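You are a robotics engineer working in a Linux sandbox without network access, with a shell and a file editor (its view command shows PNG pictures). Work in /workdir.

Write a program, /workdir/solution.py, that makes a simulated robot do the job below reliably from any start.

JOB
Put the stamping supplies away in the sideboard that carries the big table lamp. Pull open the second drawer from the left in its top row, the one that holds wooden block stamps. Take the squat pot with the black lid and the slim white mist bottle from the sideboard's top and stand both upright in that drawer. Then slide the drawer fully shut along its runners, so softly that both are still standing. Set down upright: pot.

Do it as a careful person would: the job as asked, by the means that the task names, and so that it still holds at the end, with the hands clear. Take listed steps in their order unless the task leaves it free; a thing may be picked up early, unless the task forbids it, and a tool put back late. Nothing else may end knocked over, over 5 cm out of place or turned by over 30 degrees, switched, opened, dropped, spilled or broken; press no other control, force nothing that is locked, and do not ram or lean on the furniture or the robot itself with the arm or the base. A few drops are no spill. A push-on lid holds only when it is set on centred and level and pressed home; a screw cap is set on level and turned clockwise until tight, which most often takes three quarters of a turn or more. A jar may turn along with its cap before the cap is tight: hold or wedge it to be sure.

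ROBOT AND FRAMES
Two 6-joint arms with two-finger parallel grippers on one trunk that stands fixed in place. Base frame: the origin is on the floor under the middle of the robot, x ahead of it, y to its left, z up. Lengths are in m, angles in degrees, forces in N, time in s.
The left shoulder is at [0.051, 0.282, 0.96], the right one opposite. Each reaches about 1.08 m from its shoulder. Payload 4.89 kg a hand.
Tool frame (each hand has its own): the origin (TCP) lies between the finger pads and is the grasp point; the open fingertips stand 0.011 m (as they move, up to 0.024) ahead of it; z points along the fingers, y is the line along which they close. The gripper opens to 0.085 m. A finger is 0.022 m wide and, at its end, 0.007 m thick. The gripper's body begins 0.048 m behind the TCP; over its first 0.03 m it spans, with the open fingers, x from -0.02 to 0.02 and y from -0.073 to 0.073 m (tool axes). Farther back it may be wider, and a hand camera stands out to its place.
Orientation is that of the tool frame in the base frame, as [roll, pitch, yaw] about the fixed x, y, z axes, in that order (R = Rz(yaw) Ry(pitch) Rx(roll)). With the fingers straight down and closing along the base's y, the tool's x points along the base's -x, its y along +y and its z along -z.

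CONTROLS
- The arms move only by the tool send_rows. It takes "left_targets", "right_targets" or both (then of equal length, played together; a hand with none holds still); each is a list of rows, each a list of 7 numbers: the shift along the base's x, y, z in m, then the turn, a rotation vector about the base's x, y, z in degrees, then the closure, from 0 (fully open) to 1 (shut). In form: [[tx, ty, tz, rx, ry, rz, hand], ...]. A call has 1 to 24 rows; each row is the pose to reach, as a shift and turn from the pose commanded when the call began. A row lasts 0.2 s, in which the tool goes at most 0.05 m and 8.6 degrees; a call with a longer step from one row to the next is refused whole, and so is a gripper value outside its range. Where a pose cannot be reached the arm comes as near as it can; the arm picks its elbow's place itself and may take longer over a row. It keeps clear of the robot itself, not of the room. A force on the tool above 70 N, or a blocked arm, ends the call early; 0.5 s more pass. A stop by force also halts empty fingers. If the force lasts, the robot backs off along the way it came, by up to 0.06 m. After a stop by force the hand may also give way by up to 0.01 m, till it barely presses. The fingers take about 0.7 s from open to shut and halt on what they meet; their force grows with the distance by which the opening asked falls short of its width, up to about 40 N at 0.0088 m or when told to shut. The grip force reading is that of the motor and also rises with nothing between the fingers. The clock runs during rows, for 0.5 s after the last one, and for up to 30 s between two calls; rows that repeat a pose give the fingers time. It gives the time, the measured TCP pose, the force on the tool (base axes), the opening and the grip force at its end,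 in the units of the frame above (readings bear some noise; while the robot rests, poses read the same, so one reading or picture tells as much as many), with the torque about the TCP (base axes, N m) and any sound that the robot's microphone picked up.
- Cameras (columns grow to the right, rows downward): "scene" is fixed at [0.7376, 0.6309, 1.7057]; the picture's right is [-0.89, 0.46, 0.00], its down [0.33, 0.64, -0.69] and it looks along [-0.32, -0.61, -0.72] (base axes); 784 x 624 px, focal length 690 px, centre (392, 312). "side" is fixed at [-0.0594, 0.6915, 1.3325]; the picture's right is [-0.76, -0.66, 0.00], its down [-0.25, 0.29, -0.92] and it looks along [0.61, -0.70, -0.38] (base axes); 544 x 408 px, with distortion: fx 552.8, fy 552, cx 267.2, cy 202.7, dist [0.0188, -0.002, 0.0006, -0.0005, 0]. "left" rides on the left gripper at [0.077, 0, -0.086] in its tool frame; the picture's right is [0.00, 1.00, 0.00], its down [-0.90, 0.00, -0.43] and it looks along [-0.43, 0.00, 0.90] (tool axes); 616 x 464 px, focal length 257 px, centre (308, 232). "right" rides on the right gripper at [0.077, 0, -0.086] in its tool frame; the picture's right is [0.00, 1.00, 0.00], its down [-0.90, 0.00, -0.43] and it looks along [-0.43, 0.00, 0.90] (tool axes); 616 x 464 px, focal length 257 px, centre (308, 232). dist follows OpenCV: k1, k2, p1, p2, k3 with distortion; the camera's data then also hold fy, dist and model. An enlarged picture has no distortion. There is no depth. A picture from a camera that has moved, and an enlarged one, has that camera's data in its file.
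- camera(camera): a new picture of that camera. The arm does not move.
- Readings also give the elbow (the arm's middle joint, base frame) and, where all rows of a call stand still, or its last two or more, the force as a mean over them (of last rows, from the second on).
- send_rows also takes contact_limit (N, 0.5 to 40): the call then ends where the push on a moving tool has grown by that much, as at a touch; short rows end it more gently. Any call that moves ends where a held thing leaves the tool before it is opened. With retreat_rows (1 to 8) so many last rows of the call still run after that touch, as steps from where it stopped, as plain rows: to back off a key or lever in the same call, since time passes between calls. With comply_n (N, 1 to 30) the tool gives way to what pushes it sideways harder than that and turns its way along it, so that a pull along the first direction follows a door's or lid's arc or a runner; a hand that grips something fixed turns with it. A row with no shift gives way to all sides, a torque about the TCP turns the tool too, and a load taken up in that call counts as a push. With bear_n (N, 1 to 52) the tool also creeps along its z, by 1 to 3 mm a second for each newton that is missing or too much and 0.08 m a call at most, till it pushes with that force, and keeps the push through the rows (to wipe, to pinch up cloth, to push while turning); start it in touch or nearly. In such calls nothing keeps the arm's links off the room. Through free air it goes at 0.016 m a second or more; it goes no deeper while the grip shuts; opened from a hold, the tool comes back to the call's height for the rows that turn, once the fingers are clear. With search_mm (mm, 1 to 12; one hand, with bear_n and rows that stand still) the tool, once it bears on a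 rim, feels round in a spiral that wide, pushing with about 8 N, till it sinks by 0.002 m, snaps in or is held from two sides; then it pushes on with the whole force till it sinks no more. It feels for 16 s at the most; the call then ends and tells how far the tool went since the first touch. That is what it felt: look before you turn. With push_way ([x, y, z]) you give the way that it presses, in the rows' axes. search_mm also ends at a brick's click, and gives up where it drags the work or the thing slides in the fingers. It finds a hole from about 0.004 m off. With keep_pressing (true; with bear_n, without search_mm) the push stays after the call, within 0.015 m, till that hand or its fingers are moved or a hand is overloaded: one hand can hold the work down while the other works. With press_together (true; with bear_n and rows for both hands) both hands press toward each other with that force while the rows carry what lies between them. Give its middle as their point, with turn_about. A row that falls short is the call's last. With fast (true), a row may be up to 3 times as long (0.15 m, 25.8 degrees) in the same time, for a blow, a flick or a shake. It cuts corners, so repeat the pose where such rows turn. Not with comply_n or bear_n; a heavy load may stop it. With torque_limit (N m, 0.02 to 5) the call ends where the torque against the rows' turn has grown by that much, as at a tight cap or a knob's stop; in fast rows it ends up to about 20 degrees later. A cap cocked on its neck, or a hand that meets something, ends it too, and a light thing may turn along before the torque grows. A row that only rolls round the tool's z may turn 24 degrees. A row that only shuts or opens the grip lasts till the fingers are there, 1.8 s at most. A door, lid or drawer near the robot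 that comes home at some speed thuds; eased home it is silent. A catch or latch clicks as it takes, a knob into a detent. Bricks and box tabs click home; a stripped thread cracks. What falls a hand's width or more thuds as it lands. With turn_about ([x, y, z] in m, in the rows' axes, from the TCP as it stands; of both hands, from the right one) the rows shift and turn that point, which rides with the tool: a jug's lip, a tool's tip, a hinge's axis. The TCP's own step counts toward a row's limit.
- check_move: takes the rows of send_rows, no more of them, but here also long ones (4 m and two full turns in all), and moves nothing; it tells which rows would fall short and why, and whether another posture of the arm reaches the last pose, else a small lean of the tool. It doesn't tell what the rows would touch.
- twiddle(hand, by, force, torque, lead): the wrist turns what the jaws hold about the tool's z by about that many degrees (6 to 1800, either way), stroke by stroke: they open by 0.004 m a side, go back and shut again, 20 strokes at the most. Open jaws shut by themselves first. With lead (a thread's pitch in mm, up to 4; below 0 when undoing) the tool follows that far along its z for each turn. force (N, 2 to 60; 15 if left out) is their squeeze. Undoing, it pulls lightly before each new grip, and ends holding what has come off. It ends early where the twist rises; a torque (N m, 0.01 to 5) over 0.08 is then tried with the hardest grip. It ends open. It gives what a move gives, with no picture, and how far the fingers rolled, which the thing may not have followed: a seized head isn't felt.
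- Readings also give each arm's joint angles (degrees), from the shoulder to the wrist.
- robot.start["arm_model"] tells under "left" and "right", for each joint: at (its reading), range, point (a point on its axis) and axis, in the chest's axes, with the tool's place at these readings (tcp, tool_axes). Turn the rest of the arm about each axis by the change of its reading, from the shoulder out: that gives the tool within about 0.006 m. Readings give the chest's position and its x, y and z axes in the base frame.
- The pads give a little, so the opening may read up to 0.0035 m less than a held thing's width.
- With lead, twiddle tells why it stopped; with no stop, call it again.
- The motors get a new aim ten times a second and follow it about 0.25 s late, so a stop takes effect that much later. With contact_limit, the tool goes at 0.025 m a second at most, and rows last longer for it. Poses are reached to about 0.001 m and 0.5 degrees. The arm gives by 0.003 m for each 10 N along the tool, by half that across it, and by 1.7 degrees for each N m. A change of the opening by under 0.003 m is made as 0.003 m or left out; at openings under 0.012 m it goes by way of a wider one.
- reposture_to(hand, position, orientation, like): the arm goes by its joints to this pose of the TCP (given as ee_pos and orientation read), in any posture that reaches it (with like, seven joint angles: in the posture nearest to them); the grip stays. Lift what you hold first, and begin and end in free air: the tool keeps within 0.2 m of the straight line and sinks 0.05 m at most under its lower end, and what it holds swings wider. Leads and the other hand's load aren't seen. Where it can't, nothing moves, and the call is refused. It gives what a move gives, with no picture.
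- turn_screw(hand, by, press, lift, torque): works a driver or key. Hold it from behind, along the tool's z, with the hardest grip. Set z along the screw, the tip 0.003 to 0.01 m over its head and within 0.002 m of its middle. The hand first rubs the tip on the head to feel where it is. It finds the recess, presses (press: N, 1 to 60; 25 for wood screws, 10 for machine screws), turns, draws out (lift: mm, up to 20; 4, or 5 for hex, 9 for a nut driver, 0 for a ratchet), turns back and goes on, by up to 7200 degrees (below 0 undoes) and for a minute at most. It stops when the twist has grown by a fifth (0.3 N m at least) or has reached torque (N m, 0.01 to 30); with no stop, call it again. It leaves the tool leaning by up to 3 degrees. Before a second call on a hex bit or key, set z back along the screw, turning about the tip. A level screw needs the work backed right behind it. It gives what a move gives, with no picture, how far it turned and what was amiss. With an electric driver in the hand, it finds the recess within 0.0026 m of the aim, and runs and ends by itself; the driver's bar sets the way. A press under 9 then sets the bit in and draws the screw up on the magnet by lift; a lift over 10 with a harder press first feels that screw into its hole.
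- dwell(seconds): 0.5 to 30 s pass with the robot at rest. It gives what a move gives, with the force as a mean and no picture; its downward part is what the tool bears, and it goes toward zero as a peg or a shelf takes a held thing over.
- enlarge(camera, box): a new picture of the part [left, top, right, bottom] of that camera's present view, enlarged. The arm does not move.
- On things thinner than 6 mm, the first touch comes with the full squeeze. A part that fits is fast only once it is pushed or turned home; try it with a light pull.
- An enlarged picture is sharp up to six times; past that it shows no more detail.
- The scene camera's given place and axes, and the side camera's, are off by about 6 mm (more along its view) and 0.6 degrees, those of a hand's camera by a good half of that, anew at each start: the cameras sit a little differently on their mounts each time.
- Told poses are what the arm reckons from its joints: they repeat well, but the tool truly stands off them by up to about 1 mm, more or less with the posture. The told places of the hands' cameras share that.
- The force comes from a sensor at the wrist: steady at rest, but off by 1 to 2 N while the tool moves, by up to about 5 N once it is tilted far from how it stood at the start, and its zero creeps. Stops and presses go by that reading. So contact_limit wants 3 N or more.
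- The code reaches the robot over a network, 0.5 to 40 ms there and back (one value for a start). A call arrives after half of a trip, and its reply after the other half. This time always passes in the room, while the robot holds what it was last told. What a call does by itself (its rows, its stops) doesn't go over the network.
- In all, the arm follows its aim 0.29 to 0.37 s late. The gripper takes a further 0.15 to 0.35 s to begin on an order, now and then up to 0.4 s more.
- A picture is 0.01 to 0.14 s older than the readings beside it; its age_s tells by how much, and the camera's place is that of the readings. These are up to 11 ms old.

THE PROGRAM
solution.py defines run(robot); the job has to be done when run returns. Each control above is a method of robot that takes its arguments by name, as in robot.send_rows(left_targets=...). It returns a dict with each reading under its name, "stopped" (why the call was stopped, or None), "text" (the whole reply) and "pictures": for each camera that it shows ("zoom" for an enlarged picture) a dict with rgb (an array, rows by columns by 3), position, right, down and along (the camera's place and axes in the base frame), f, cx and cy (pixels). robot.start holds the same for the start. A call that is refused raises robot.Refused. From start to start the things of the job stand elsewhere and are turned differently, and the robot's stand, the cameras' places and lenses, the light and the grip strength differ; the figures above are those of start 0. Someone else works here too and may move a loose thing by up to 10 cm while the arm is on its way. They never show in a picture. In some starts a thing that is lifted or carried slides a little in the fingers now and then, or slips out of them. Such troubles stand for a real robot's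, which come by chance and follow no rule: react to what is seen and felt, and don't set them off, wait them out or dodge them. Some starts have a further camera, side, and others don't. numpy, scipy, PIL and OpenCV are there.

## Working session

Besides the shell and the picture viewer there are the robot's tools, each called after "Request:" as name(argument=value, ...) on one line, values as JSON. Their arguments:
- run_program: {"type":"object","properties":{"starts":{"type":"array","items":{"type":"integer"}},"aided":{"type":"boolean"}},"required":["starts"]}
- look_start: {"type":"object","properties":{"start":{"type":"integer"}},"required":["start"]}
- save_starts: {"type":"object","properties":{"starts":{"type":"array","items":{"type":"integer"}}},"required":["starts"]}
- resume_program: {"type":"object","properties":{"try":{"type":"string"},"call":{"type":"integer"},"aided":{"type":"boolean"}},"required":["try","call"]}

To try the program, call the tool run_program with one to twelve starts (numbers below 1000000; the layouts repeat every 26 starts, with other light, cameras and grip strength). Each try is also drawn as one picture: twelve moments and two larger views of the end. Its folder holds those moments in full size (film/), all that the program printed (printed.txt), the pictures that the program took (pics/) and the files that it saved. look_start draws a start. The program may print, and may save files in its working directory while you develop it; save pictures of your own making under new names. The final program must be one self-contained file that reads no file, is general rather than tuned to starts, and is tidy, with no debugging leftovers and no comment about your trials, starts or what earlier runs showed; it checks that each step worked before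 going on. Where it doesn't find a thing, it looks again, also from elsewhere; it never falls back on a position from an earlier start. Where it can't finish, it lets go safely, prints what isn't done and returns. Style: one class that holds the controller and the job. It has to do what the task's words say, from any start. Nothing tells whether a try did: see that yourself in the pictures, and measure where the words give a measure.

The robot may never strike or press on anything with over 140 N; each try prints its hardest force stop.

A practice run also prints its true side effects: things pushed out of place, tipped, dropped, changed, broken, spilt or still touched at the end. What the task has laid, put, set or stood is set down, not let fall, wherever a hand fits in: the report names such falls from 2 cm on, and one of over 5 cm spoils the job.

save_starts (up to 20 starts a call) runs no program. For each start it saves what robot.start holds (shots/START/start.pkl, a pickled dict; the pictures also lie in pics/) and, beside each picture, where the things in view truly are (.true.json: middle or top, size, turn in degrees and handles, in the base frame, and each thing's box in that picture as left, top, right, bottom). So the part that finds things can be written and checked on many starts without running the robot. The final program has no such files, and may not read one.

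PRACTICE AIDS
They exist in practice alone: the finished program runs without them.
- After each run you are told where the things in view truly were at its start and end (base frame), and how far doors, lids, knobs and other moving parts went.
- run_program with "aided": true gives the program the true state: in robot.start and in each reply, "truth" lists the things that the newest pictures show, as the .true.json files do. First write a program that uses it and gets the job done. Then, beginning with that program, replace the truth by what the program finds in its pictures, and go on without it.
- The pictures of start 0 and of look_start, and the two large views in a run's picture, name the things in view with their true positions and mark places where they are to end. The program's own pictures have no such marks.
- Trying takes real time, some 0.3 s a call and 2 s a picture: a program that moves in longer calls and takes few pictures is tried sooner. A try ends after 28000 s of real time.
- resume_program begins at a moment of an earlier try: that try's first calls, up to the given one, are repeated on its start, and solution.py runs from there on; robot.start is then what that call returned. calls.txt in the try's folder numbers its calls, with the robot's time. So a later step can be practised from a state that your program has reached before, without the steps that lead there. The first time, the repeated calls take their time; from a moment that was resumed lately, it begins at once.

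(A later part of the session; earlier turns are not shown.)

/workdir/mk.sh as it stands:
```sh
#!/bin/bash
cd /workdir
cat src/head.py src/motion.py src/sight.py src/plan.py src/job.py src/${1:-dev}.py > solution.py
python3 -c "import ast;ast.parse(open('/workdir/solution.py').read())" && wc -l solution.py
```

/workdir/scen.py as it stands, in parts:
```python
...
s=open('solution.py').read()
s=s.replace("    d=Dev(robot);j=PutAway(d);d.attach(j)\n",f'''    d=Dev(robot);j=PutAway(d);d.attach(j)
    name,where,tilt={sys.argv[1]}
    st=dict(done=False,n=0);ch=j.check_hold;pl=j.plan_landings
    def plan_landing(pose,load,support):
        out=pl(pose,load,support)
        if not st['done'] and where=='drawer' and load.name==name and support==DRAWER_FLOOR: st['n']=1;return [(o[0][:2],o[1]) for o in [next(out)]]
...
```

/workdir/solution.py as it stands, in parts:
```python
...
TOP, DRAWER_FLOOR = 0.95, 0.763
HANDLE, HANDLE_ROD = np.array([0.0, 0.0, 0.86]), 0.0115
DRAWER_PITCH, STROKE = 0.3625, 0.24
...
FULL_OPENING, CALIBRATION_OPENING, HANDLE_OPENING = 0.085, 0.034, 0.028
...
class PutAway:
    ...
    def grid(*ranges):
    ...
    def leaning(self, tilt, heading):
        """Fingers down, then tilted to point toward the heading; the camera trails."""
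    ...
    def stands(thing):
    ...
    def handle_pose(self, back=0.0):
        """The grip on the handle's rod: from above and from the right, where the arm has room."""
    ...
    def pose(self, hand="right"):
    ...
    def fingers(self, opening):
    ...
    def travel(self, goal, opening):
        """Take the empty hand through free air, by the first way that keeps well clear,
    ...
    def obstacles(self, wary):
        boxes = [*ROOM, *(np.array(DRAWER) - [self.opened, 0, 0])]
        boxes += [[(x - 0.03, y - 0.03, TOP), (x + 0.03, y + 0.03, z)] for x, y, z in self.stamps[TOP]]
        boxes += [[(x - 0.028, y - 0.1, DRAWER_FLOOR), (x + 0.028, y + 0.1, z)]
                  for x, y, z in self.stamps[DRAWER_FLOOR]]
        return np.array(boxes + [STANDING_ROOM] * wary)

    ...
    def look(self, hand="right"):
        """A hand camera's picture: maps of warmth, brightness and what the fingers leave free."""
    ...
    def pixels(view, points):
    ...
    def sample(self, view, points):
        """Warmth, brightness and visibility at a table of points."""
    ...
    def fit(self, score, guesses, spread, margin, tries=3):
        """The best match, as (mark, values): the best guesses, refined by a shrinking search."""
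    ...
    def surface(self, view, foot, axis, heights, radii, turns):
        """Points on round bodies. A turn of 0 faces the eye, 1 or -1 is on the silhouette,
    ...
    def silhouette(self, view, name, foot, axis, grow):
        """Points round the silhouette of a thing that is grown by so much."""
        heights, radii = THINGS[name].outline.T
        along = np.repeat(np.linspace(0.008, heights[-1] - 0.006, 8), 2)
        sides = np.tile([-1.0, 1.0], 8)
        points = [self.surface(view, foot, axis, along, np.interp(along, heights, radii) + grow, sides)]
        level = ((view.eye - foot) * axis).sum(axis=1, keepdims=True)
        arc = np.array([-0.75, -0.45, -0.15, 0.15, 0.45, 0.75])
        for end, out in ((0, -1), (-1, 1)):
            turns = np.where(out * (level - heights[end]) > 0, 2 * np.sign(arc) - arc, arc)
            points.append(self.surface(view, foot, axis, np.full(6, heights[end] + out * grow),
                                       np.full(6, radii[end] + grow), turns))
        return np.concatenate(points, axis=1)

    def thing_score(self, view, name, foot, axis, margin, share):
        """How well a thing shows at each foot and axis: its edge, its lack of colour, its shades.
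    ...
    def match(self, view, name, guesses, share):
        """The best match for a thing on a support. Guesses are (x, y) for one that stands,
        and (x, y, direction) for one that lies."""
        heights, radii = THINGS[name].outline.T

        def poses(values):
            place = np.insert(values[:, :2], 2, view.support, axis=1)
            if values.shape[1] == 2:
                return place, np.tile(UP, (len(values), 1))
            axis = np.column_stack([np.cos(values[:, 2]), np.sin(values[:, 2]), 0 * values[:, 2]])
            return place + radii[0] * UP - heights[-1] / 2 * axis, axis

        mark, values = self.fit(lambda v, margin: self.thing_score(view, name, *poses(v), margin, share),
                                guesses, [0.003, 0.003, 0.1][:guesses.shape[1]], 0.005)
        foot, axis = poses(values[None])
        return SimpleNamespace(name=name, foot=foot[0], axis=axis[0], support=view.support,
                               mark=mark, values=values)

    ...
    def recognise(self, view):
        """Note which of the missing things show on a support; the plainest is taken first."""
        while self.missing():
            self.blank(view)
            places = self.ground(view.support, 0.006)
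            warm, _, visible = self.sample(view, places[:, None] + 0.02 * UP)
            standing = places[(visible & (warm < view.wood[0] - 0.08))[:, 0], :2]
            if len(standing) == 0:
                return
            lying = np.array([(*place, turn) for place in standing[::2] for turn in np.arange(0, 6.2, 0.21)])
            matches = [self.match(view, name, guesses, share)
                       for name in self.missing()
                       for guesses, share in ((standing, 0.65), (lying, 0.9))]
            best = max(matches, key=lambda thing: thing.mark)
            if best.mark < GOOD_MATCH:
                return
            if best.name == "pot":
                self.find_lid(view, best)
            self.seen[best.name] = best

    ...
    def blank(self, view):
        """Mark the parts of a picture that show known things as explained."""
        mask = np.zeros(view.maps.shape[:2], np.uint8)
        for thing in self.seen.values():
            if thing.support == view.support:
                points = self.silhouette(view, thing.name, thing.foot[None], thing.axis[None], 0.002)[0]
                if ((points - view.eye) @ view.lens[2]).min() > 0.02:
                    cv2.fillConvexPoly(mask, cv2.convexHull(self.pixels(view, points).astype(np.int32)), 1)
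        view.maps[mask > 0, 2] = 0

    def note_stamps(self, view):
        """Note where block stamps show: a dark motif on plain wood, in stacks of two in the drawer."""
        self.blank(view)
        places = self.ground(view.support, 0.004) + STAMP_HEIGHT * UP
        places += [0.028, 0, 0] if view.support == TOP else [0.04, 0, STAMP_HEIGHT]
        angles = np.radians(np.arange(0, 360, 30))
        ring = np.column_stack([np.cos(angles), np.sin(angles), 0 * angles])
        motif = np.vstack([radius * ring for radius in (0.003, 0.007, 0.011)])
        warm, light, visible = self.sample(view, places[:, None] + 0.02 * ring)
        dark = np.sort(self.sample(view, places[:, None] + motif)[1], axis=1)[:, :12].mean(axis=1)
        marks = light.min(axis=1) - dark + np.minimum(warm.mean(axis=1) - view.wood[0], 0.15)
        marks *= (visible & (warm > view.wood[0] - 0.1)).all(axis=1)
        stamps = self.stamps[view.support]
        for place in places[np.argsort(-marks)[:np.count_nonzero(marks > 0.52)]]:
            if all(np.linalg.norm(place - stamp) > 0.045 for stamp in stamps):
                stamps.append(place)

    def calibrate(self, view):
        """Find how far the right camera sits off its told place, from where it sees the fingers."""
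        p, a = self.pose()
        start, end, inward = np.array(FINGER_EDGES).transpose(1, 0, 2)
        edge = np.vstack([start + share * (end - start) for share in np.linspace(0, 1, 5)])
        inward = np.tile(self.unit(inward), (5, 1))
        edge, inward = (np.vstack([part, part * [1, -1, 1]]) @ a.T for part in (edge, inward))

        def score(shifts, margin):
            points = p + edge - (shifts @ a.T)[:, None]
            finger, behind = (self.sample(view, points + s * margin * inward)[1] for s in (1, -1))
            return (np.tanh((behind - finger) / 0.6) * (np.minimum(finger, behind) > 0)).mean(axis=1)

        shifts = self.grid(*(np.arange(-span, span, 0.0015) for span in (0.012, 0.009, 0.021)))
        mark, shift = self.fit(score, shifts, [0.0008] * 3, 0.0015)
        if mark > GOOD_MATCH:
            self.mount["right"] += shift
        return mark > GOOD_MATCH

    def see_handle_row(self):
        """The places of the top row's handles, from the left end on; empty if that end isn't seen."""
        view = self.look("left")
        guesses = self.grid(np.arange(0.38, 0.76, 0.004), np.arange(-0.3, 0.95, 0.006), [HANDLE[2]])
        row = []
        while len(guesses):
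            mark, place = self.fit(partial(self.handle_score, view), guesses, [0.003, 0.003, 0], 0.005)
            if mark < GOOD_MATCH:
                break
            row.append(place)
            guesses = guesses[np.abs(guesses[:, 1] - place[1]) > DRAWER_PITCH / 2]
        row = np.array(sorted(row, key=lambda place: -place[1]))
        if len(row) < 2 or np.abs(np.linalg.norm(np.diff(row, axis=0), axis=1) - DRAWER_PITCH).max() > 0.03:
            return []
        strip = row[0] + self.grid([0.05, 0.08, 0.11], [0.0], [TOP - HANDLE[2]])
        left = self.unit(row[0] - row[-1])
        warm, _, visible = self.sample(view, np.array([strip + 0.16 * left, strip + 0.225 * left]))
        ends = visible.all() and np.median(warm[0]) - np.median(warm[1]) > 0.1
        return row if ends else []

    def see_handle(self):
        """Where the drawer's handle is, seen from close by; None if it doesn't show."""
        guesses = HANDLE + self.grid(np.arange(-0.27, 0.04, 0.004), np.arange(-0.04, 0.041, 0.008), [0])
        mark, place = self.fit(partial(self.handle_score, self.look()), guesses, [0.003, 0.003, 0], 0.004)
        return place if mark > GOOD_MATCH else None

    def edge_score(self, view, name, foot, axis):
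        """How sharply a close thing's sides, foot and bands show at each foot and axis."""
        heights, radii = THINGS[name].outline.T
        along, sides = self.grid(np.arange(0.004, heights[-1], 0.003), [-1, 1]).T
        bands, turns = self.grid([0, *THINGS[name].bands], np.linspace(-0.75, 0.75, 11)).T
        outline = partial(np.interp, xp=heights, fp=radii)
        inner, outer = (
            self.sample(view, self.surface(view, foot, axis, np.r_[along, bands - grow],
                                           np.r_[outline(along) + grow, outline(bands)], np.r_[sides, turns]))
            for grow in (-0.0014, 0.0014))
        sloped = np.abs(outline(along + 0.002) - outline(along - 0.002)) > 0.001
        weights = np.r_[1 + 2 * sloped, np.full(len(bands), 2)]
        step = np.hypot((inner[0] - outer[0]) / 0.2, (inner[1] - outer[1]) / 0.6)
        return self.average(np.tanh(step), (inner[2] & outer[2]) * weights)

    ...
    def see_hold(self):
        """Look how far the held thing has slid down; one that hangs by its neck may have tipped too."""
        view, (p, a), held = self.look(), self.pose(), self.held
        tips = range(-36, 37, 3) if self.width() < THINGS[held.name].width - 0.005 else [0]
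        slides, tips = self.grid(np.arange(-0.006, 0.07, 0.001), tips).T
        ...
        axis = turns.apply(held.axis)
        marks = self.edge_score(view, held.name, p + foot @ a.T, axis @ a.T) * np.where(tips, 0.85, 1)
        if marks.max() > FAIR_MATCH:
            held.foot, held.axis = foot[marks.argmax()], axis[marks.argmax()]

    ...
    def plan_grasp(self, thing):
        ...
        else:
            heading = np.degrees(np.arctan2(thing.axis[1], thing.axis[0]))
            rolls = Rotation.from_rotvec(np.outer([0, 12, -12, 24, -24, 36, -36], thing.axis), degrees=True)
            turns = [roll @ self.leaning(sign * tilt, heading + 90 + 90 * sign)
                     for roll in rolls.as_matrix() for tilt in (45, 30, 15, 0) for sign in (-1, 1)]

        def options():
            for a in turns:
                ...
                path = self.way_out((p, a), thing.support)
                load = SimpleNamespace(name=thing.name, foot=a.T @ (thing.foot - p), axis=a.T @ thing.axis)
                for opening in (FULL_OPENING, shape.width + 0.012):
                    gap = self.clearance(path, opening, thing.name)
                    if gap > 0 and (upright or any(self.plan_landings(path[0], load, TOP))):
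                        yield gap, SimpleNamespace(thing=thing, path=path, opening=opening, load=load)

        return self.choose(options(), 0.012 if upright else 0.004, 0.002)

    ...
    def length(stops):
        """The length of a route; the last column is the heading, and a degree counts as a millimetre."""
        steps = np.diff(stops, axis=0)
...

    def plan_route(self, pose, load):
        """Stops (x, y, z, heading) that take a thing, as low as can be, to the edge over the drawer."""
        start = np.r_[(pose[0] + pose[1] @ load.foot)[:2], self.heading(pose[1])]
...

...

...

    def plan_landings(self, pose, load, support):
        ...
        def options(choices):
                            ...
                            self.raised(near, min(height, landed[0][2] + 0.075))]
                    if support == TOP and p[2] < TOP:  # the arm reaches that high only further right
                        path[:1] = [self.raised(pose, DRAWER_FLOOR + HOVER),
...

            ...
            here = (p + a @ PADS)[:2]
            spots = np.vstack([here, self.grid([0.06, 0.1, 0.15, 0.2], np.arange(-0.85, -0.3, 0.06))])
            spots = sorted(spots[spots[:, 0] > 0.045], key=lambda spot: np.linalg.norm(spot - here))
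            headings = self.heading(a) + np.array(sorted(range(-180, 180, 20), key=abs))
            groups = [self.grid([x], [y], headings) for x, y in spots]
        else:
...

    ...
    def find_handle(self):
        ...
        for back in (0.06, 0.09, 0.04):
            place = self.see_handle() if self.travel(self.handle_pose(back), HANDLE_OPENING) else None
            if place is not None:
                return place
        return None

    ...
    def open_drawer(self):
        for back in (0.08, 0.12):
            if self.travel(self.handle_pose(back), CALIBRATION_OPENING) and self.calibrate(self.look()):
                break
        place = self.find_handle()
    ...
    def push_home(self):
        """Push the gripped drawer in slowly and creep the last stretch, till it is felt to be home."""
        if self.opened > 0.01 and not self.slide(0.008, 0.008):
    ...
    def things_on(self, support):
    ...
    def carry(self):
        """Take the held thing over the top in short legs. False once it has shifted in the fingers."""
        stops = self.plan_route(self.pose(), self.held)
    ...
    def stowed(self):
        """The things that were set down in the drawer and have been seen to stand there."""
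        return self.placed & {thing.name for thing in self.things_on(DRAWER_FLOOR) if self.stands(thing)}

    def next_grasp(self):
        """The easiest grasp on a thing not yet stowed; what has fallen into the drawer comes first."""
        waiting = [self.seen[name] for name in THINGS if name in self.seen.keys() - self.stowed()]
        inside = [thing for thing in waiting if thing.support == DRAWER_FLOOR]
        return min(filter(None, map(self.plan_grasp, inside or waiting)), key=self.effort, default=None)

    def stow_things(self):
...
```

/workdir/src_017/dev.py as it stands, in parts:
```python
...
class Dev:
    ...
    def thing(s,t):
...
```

```bash
cd /workdir && python3 - <<'E'
def sub(f,a,b):
    f='src/'+f+'.py';s=open(f).read();assert s.count(a)==1,(f,a,s.count(a));open(f,'w').write(s.replace(a,b))
sub('motion','''        boxes += [[(x - 0.03, y - 0.03, TOP), (x + 0.03, y + 0.03, z)] for x, y, z in self.stamps[TOP]]
        boxes += [[(x - 0.028, y - 0.1, DRAWER_FLOOR), (x + 0.028, y + 0.1, z)]
                  for x, y, z in self.stamps[DRAWER_FLOOR]]
''','''        for support, dx, dy in ((TOP, 0.03, 0.03), (DRAWER_FLOOR, 0.028, 0.1)):
            boxes += [[(x - dx, y - dy, support), (x + dx, y + dy, z)]
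                      for x, y, z in self.stamps[support]]
''')
sub('sight','''        sides = np.tile([-1.0, 1.0], 8)
        points = [self.surface(view, foot, axis, along, np.interp(along, heights, radii) + grow, sides)]
''','''        across = np.interp(along, heights, radii) + grow
        points = [self.surface(view, foot, axis, along, across, np.tile([-1.0, 1.0], 8))]
''')
sub('sight','''        mark, values = self.fit(lambda v, margin: self.thing_score(view, name, *poses(v), margin, share),
                                guesses, [0.003, 0.003, 0.1][:guesses.shape[1]], 0.005)
''','''        def score(values, margin):
            return self.thing_score(view, name, *poses(values), margin, share)

        mark, values = self.fit(score, guesses, [0.003, 0.003, 0.1][:guesses.shape[1]], 0.005)
''')
sub('sight','''            lying = np.array([(*place, turn) for place in standing[::2] for turn in np.arange(0, 6.2, 0.21)])
''','''            lying = np.array([(*place, direction) for place in standing[::2]
                              for direction in np.arange(0, 6.2, 0.21)])
''')
sub('sight','''        for thing in self.seen.values():
            if thing.support == view.support:
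                points = self.silhouette(view, thing.name, thing.foot[None], thing.axis[None], 0.002)[0]
                if ((points - view.eye) @ view.lens[2]).min() > 0.02:
                    cv2.fillConvexPoly(mask, cv2.convexHull(self.pixels(view, points).astype(np.int32)), 1)
''','''        for thing in self.things_on(view.support):
            points = self.silhouette(view, thing.name, thing.foot[None], thing.axis[None], 0.002)[0]
            if ((points - view.eye) @ view.lens[2]).min() > 0.02:
                corners = self.pixels(view, points).astype(np.int32)
                cv2.fillConvexPoly(mask, cv2.convexHull(corners), 1)
''')
sub('sight','"""Note where block stamps show: a dark motif on plain wood, in stacks of two in the drawer."""','"""Note where block stamps show: a dark motif on wood, two blocks high in the drawer."""')
sub('sight','''            return (np.tanh((behind - finger) / 0.6) * (np.minimum(finger, behind) > 0)).mean(axis=1)
''','''            in_picture = np.minimum(finger, behind) > 0
            return (np.tanh((behind - finger) / 0.6) * in_picture).mean(axis=1)
''')
sub('sight','''"""The places of the top row's handles, from the left end on; empty if that end isn't seen."""''','''"""The places of the top row's handles from its left end on; none if that isn't seen."""''')
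sub('sight','''        row = []
        while len(guesses):
            mark, place = self.fit(partial(self.handle_score, view), guesses, [0.003, 0.003, 0], 0.005)
''','''        score, row = partial(self.handle_score, view), []
        while len(guesses):
            mark, place = self.fit(score, guesses, [0.003, 0.003, 0], 0.005)
''')
sub('sight','''        if len(row) < 2 or np.abs(np.linalg.norm(np.diff(row, axis=0), axis=1) - DRAWER_PITCH).max() > 0.03:
''','''        pitches = [np.linalg.norm(left - right) for left, right in zip(row, row[1:])]
        if not pitches or not np.allclose(pitches, DRAWER_PITCH, atol=0.03):
''')
sub('sight','''        guesses = HANDLE + self.grid(np.arange(-0.27, 0.04, 0.004), np.arange(-0.04, 0.041, 0.008), [0])
        mark, place = self.fit(partial(self.handle_score, self.look()), guesses, [0.003, 0.003, 0], 0.004)
''','''        shifts = self.grid(np.arange(-0.27, 0.04, 0.004), np.arange(-0.04, 0.041, 0.008), [0])
        score = partial(self.handle_score, self.look())
        mark, place = self.fit(score, HANDLE + shifts, [0.003, 0.003, 0], 0.004)
''')
sub('sight','''        inner, outer = (
            self.sample(view, self.surface(view, foot, axis, np.r_[along, bands - grow],
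                                           np.r_[outline(along) + grow, outline(bands)], np.r_[sides, turns]))
            for grow in (-0.0014, 0.0014))
''','''
        def beside(grow):
            points = self.surface(view, foot, axis, np.r_[along, bands - grow],
                                  np.r_[outline(along) + grow, outline(bands)], np.r_[sides, turns])
            return self.sample(view, points)

        inner, outer = beside(-0.0014), beside(0.0014)
''')
sub('sight','"""Look how far the held thing has slid down; one that hangs by its neck may have tipped too."""','"""Look how far the held thing has slid; one that hangs by its neck may have tipped."""')
sub('sight','''        marks = self.edge_score(view, held.name, p + foot @ a.T, axis @ a.T) * np.where(tips, 0.85, 1)
''','''        marks = self.edge_score(view, held.name, p + foot @ a.T, axis @ a.T)
        marks *= np.where(tips, 0.85, 1)
''')
sub('plan','''        else:
            heading = np.degrees(np.arctan2(thing.axis[1], thing.axis[0]))
            rolls = Rotation.from_rotvec(np.outer([0, 12, -12, 24, -24, 36, -36], thing.axis), degrees=True)
            turns = [roll @ self.leaning(sign * tilt, heading + 90 + 90 * sign)
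                     for roll in rolls.as_matrix() for tilt in (45, 30, 15, 0) for sign in (-1, 1)]
''','''        elif thing.axis[2] < -0.9:
            return None  # no wrist turns it over in one go
        else:
            heading = np.degrees(np.arctan2(thing.axis[1], thing.axis[0]))
            rolls = np.outer(np.radians([0, 12, -12, 24, -24, 36, -36]), thing.axis)
            turns = [roll @ self.leaning(sign * tilt, heading + 90 + 90 * sign)
                     for roll in Rotation.from_rotvec(rolls).as_matrix()
                     for tilt in (45, 30, 15, 0) for sign in (-1, 1)]
''')
sub('plan','''                load = SimpleNamespace(name=thing.name, foot=a.T @ (thing.foot - p), axis=a.T @ thing.axis)
''','''                load = SimpleNamespace(name=thing.name, foot=a.T @ (thing.foot - p),
                                       axis=a.T @ thing.axis)
''')
sub('plan','''                        yield gap, SimpleNamespace(thing=thing, path=path, opening=opening, load=load)
''','''                        yield gap, SimpleNamespace(thing=thing, path=path, opening=opening,
                                                   load=load)
''')
sub('plan','"""The length of a route; the last column is the heading, and a degree counts as a millimetre."""','"""The length of a route; a degree of heading, its last column, counts as a millimetre."""')
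sub('plan','"""Stops (x, y, z, heading) that take a thing, as low as can be, to the edge over the drawer."""','"""Stops (x, y, z, heading) that take a thing, low over the top, to the drawer; or None."""')
sub('plan',"  # the arm reaches that high only further right","  # that height is in reach further right")
sub('plan','''            spots = np.vstack([here, self.grid([0.06, 0.1, 0.15, 0.2], np.arange(-0.85, -0.3, 0.06))])
            spots = sorted(spots[spots[:, 0] > 0.045], key=lambda spot: np.linalg.norm(spot - here))
''','''            spots = [here, *self.grid([0.06, 0.1, 0.15, 0.2], np.arange(-0.85, -0.3, 0.06))]
            spots.sort(key=lambda spot: np.linalg.norm(spot - here))
''')
sub('plan',"headings) for x, y in spots]","headings) for x, y in spots if x > 0.045]")
sub('job','''            place = self.see_handle() if self.travel(self.handle_pose(back), HANDLE_OPENING) else None
            if place is not None:
                return place
''','''            if self.travel(self.handle_pose(back), HANDLE_OPENING):
                place = self.see_handle()
                if place is not None:
                    return place
''')
sub('job','''            if self.travel(self.handle_pose(back), CALIBRATION_OPENING) and self.calibrate(self.look()):
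''','''            if self.travel(self.handle_pose(back), CALIBRATION_OPENING) and self.calibrate():
''')
sub('sight','''    def calibrate(self, view):
        """Find how far the right camera sits off its told place, from where it sees the fingers."""
        p, a = self.pose()
''','''    def calibrate(self):
        """Find how far the right camera sits off its told place, from where it sees the fingers."""
        view, (p, a) = self.look(), self.pose()
''')
sub('job','"""Push the gripped drawer in slowly and creep the last stretch, till it is felt to be home."""','"""Push the gripped drawer in slowly and creep the last stretch, till it feels home."""')
sub('job','"""Take the held thing over the top in short legs. False once it has shifted in the fingers."""','"""Take the held thing over the top in short legs. False once it shifts in the fingers."""')
sub('job','''        return self.placed & {thing.name for thing in self.things_on(DRAWER_FLOOR) if self.stands(thing)}
''','''        standing = filter(self.stands, self.things_on(DRAWER_FLOOR))
        return self.placed & {thing.name for thing in standing}
''')
sub('job','"""The easiest grasp on a thing not yet stowed; what has fallen into the drawer comes first."""','"""The easiest grasp on a thing not yet stowed; what fell into the drawer comes first."""')
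sub('job','''        return min(filter(None, map(self.plan_grasp, inside or waiting)), key=self.effort, default=None)
''','''        grasps = filter(None, map(self.plan_grasp, inside or waiting))
        return min(grasps, key=self.effort, default=None)
''')
E
./mk.sh tail && awk 'length>100{print FILENAME":"FNR": "$0}' solution.py; python3 p1.py 5 60 > /tmp/p1b.txt;  diff <(sed -E 's/ [0-9.]+s$//; s/l?gap [-0-9.]+//g' /tmp/p1.txt) <(sed -E 's/ [0-9.]+s$//; s/l?gap [-0-9.]+//g' /tmp/p1b.txt) | cut -c1-220 | head; python3 scen.py "'pot','top',55"; cat chk.py
```

```text
1027 solution.py
1099 solution.py
# digest of dev logs: anything unusual
import pickle,sys,re,glob,numpy as np
for pat in sys.argv[1:]:
  for d in sorted(glob.glob(f'/workdir/runs/{pat}*'),key=lambda s:(s.split('_')[0],int(s.split('start')[-1]))):
    L=open(d+'/log.txt').read().split('\n');print(d.split('/')[-1],end=': ')
    prev=None;out=[];marks=[];errs=[]
    for l in L:
        s=l.strip()
        if re.search('leant|thud|Trace|Error|refused|Not done|blocked|left the tool|fall short|click',s): out.append(re.sub(r' q \[[^]]*\]','',s)[:230])
        elif re.match(r'\d+ (pick|carry|bring|let_go|take_handle|travel|gauge_drawer|calibrate) (False|None)',s) or re.match(r'\d+ (track|plan_\w+|see_handle) None',s): out.append(s[:110])
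        if re.match(r'\d+ (let_go|plan_grasp)',s): prev=None
        m=re.match(r'(\d+) see_hold (\w+) len (\S+) tilt (\S+) true \[(.*?)\] (\S+) err \[(.*?)\]',s)
        if m and 'nan' not in m[5]:
            t=np.array(m[5].split(),float);e=np.array(m[7].split(),float)
            if prev is None: prev=t
            if np.linalg.norm(t-prev)>3 or np.linalg.norm(e)>8: out.append(s[:125])
            prev=t
        if re.match(r'\d+ (recognise|track)',s):
            for m in re.finditer(r'(pot|bottle) \[.*?\] up (\S+) mark (\S+) err \[(.*?)\]',s):
                e=np.linalg.norm(np.array(m[4].split(),float))
                if ' None' not in s: marks.append(float(m[3]));errs.append(e)
    if len(sys.argv)>9: pass
    st=[re.search(r'\[\[.*',l) for l in L if 'note_stamps' in l and '0.98]' in l]
    print('minmark',min(marks,default=0),'maxerr',np.round(np.nanmax(errs+[0])),'stamps',st and st[-1][0].count('0.98]'),'shut',[l.split()[3] for l in L if 'gauge_drawer' in l])
    P=pickle.load(open(d+'/log.pkl','rb'));last={}
    for e in P[1:]:
        if 'shut_drawer' in e['where']: break
        for t in e['truth'] or []:
            if 'centre' not in t or not re.search('pot|bottle',t['name']): continue
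            c=np.array(t['centre']);H=e['job']['held'];held=H is not None and H.name in t['name']
            if held: last.pop(t['name'],0);continue
            if t['name'] in last and np.linalg.norm(c-last[t['name']][0])>.006: out.append(f"MOVED {t['name']} between {last[t['name']][1]} and {e['n']} by {(c-last[t['name']][0]).round(3)} tilt {t['tilt']} tcp dist {np.linalg.norm(c-e['state']['right_ee_pos']):.2f} {e['where']}")
            last[t['name']]=c,e['n']
    for o in out: print('     ',o)
```

Request:
run_program(starts=[27,29], aided=true)

```text
start 27: the program ran to its end; ended at 266 s after 236 calls; force stops 0; side effects: none; picture: runs/023_start27/film.png
truly, at the start (base frame, m): lamp sideboard second upper drawer middle [0.76, 0.282, 0.813], slid to 0.0 (shut 0.0, open 0.26); primer pot middle [0.7, -0.571, 0.984], turned 89.0 degrees; ink mist bottle middle [0.873, -0.5, 1.017], turned -1.0 degrees
truly, at the end (base frame, m): lamp sideboard second upper drawer middle [0.76, 0.282, 0.813], slid to 0.0 (shut 0.0, open 0.26); primer pot middle [0.743, 0.308, 0.797], turned -140.0 degrees; ink mist bottle middle [0.743, 0.384, 0.83], turned 90.0 degrees; table lamp switch middle [0.839, 0.13, 1.01], turned to -12.0 degrees (shut -12.0, open 12.0); table lamp middle [0.84, 0.255, 1.162], turned -90.0 degrees; lamp sideboard third upper drawer middle [0.76, -0.08, 0.813], slid to 0.0 (shut 0.0, open 0.26); table lamp cord middle [0.82, 0.448, 0.964]; lamp sideboard second lower drawer middle [0.76, 0.282, 0.635], slid to 0.0 (shut 0.0, open 0.26)
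truly, parts that move: lamp sideboard second upper drawer slides from 0 (shut) to 260 (open) mm: 0 at the start, 0 to 240 on the way, 0 at the end; lamp sideboard second lower drawer slides from 0 (shut) to 260 (open) mm: 0 at the start, 0 to 0 on the way, 0 at the end; lamp sideboard third upper drawer slides from 0 (shut) to 260 (open) mm: 0 at the start, 0 to 0 on the way, 0 at the end; lamp sideboard first upper drawer slides from 0 (shut) to 260 (open) mm: 0 at the start, 0 to 0 on the way, 0 at the end; table lamp switch turns from -12 (shut) to 12 (open) degrees: -12 at the start, -12 to -12 on the way, -12 at the end; digit 1 key slides from 0 (shut) to 9 (open) mm: -0 at the start, -0 to -0 on the way, -0 at the end; letter q key slides from 0 (shut) to 9 (open) mm: -0 at the start, -0 to -0 on the way, -0 at the end; letter a key slides from 0 (shut) to 9 (open) mm: -0 at the start, -0 to -0 on the way, -0 at the end
solution.py:1068: RuntimeWarning: invalid value encountered in arccos
  if name=='plan_grasp': return out and f"{out.thing.name} heading {j.heading(out.path[0][1]):.0f} tilt {np.degrees(np.arccos(-out.path[0][1][2,2])):.0f} open {out.opening}"
The pot and the bottle stand in the drawer, and it is shut.

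start 29: the program ran to its end; ended at 281 s after 249 calls; force stops 0; side effects: none; picture: runs/023_start29/film.png
truly, at the start (base frame, m): lamp sideboard second upper drawer middle [0.66, 0.282, 0.813], slid to 0.0 (shut 0.0, open 0.26); primer pot middle [0.588, -0.439, 0.984], turned -39.0 degrees; ink mist bottle middle [0.704, -0.368, 1.017], turned -59.0 degrees; table lamp middle [0.74, 0.255, 1.162], turned -90.0 degrees
truly, at the end (base frame, m): lamp sideboard second upper drawer middle [0.66, 0.282, 0.813], slid to 0.0 (shut 0.0, open 0.26); primer pot middle [0.645, 0.306, 0.797], turned 142.0 degrees; ink mist bottle middle [0.655, 0.38, 0.83], turned 17.0 degrees; table lamp switch middle [0.739, 0.129, 1.01], turned to -12.0 degrees (shut -12.0, open 12.0); table lamp middle [0.74, 0.255, 1.162], turned -90.0 degrees; lamp sideboard third upper drawer middle [0.66, -0.081, 0.813], slid to 0.0 (shut 0.0, open 0.26); table lamp cord middle [0.72, 0.447, 0.964]; lamp sideboard second lower drawer middle [0.66, 0.282, 0.635], slid to 0.0 (shut 0.0, open 0.26)
truly, parts that move: lamp sideboard second upper drawer slides from 0 (shut) to 260 (open) mm: 0 at the start, 0 to 240 on the way, 0 at the end; lamp sideboard second lower drawer slides from 0 (shut) to 260 (open) mm: 0 at the start, 0 to 0 on the way, 0 at the end; lamp sideboard third upper drawer slides from 0 (shut) to 260 (open) mm: 0 at the start, 0 to 0 on the way, 0 at the end; lamp sideboard first upper drawer slides from 0 (shut) to 260 (open) mm: 0 at the start, 0 to 0 on the way, 0 at the end; table lamp switch turns from -12 (shut) to 12 (open) degrees: -12 at the start, -12 to -12 on the way, -12 at the end; digit 1 key slides from 0 (shut) to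 9 (open) mm: -0 at the start, -0 to -0 on the way, -0 at the end; letter q key slides from 0 (shut) to 9 (open) mm: -0 at the start, -0 to -0 on the way, -0 at the end; letter a key slides from 0 (shut) to 9 (open) mm: -0 at the start, -0 to -0 on the way, -0 at the end
The pot and the bottle stand in the drawer, and it is shut.
```

```bash
cd /workdir && python3 chk.py 023; grep -h "recognise" runs/023*/log.txt | tail -1; ./mk.sh
```

```text
023_start27: minmark 0.72 maxerr 4.0 stamps 2 shut ['0.2395', '0.2393', '-0.0002']
      117 carry False
      117 bring False
      121 let_go False
      MOVED primer pot between 106 and 122 by [ 0.015 -0.008 -0.008] tilt 90 tcp dist 0.17 ['stow_things']
023_start29: minmark 0.81 maxerr 5.0 stamps 2 shut ['0.2399', '0.2401', '0.0002']
      109 carry False
      109 bring False
      113 let_go False
      # 135 t 149.3 r 24 [ 0.1024 -0.7626  1.0651] F [3.0, -0.7, 1.9] w 0.0 ['stopped in row 9 (right hand): the held thing left the tool; the commanded pose is now the measured one']
      135 bring False
      139 let_go False
      MOVED primer pot between 98 and 114 by [ 0.021 -0.044 -0.008] tilt 90 tcp dist 0.17 ['stow_things']
      MOVED primer pot between 130 and 140 by [-0.026 -0.004  0.   ] tilt 90 tcp dist 0.17 ['stow_things']
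  229 recognise pot [-0.102  0.027  0.763] up 1.0 mark 0.90 err [2. 2. 0.] tilt 0; bottle [-0.091  0.103  0.763] up 1.0 mark 0.97 err [2. 4. 1.] tilt 0; 
1099 solution.py
```

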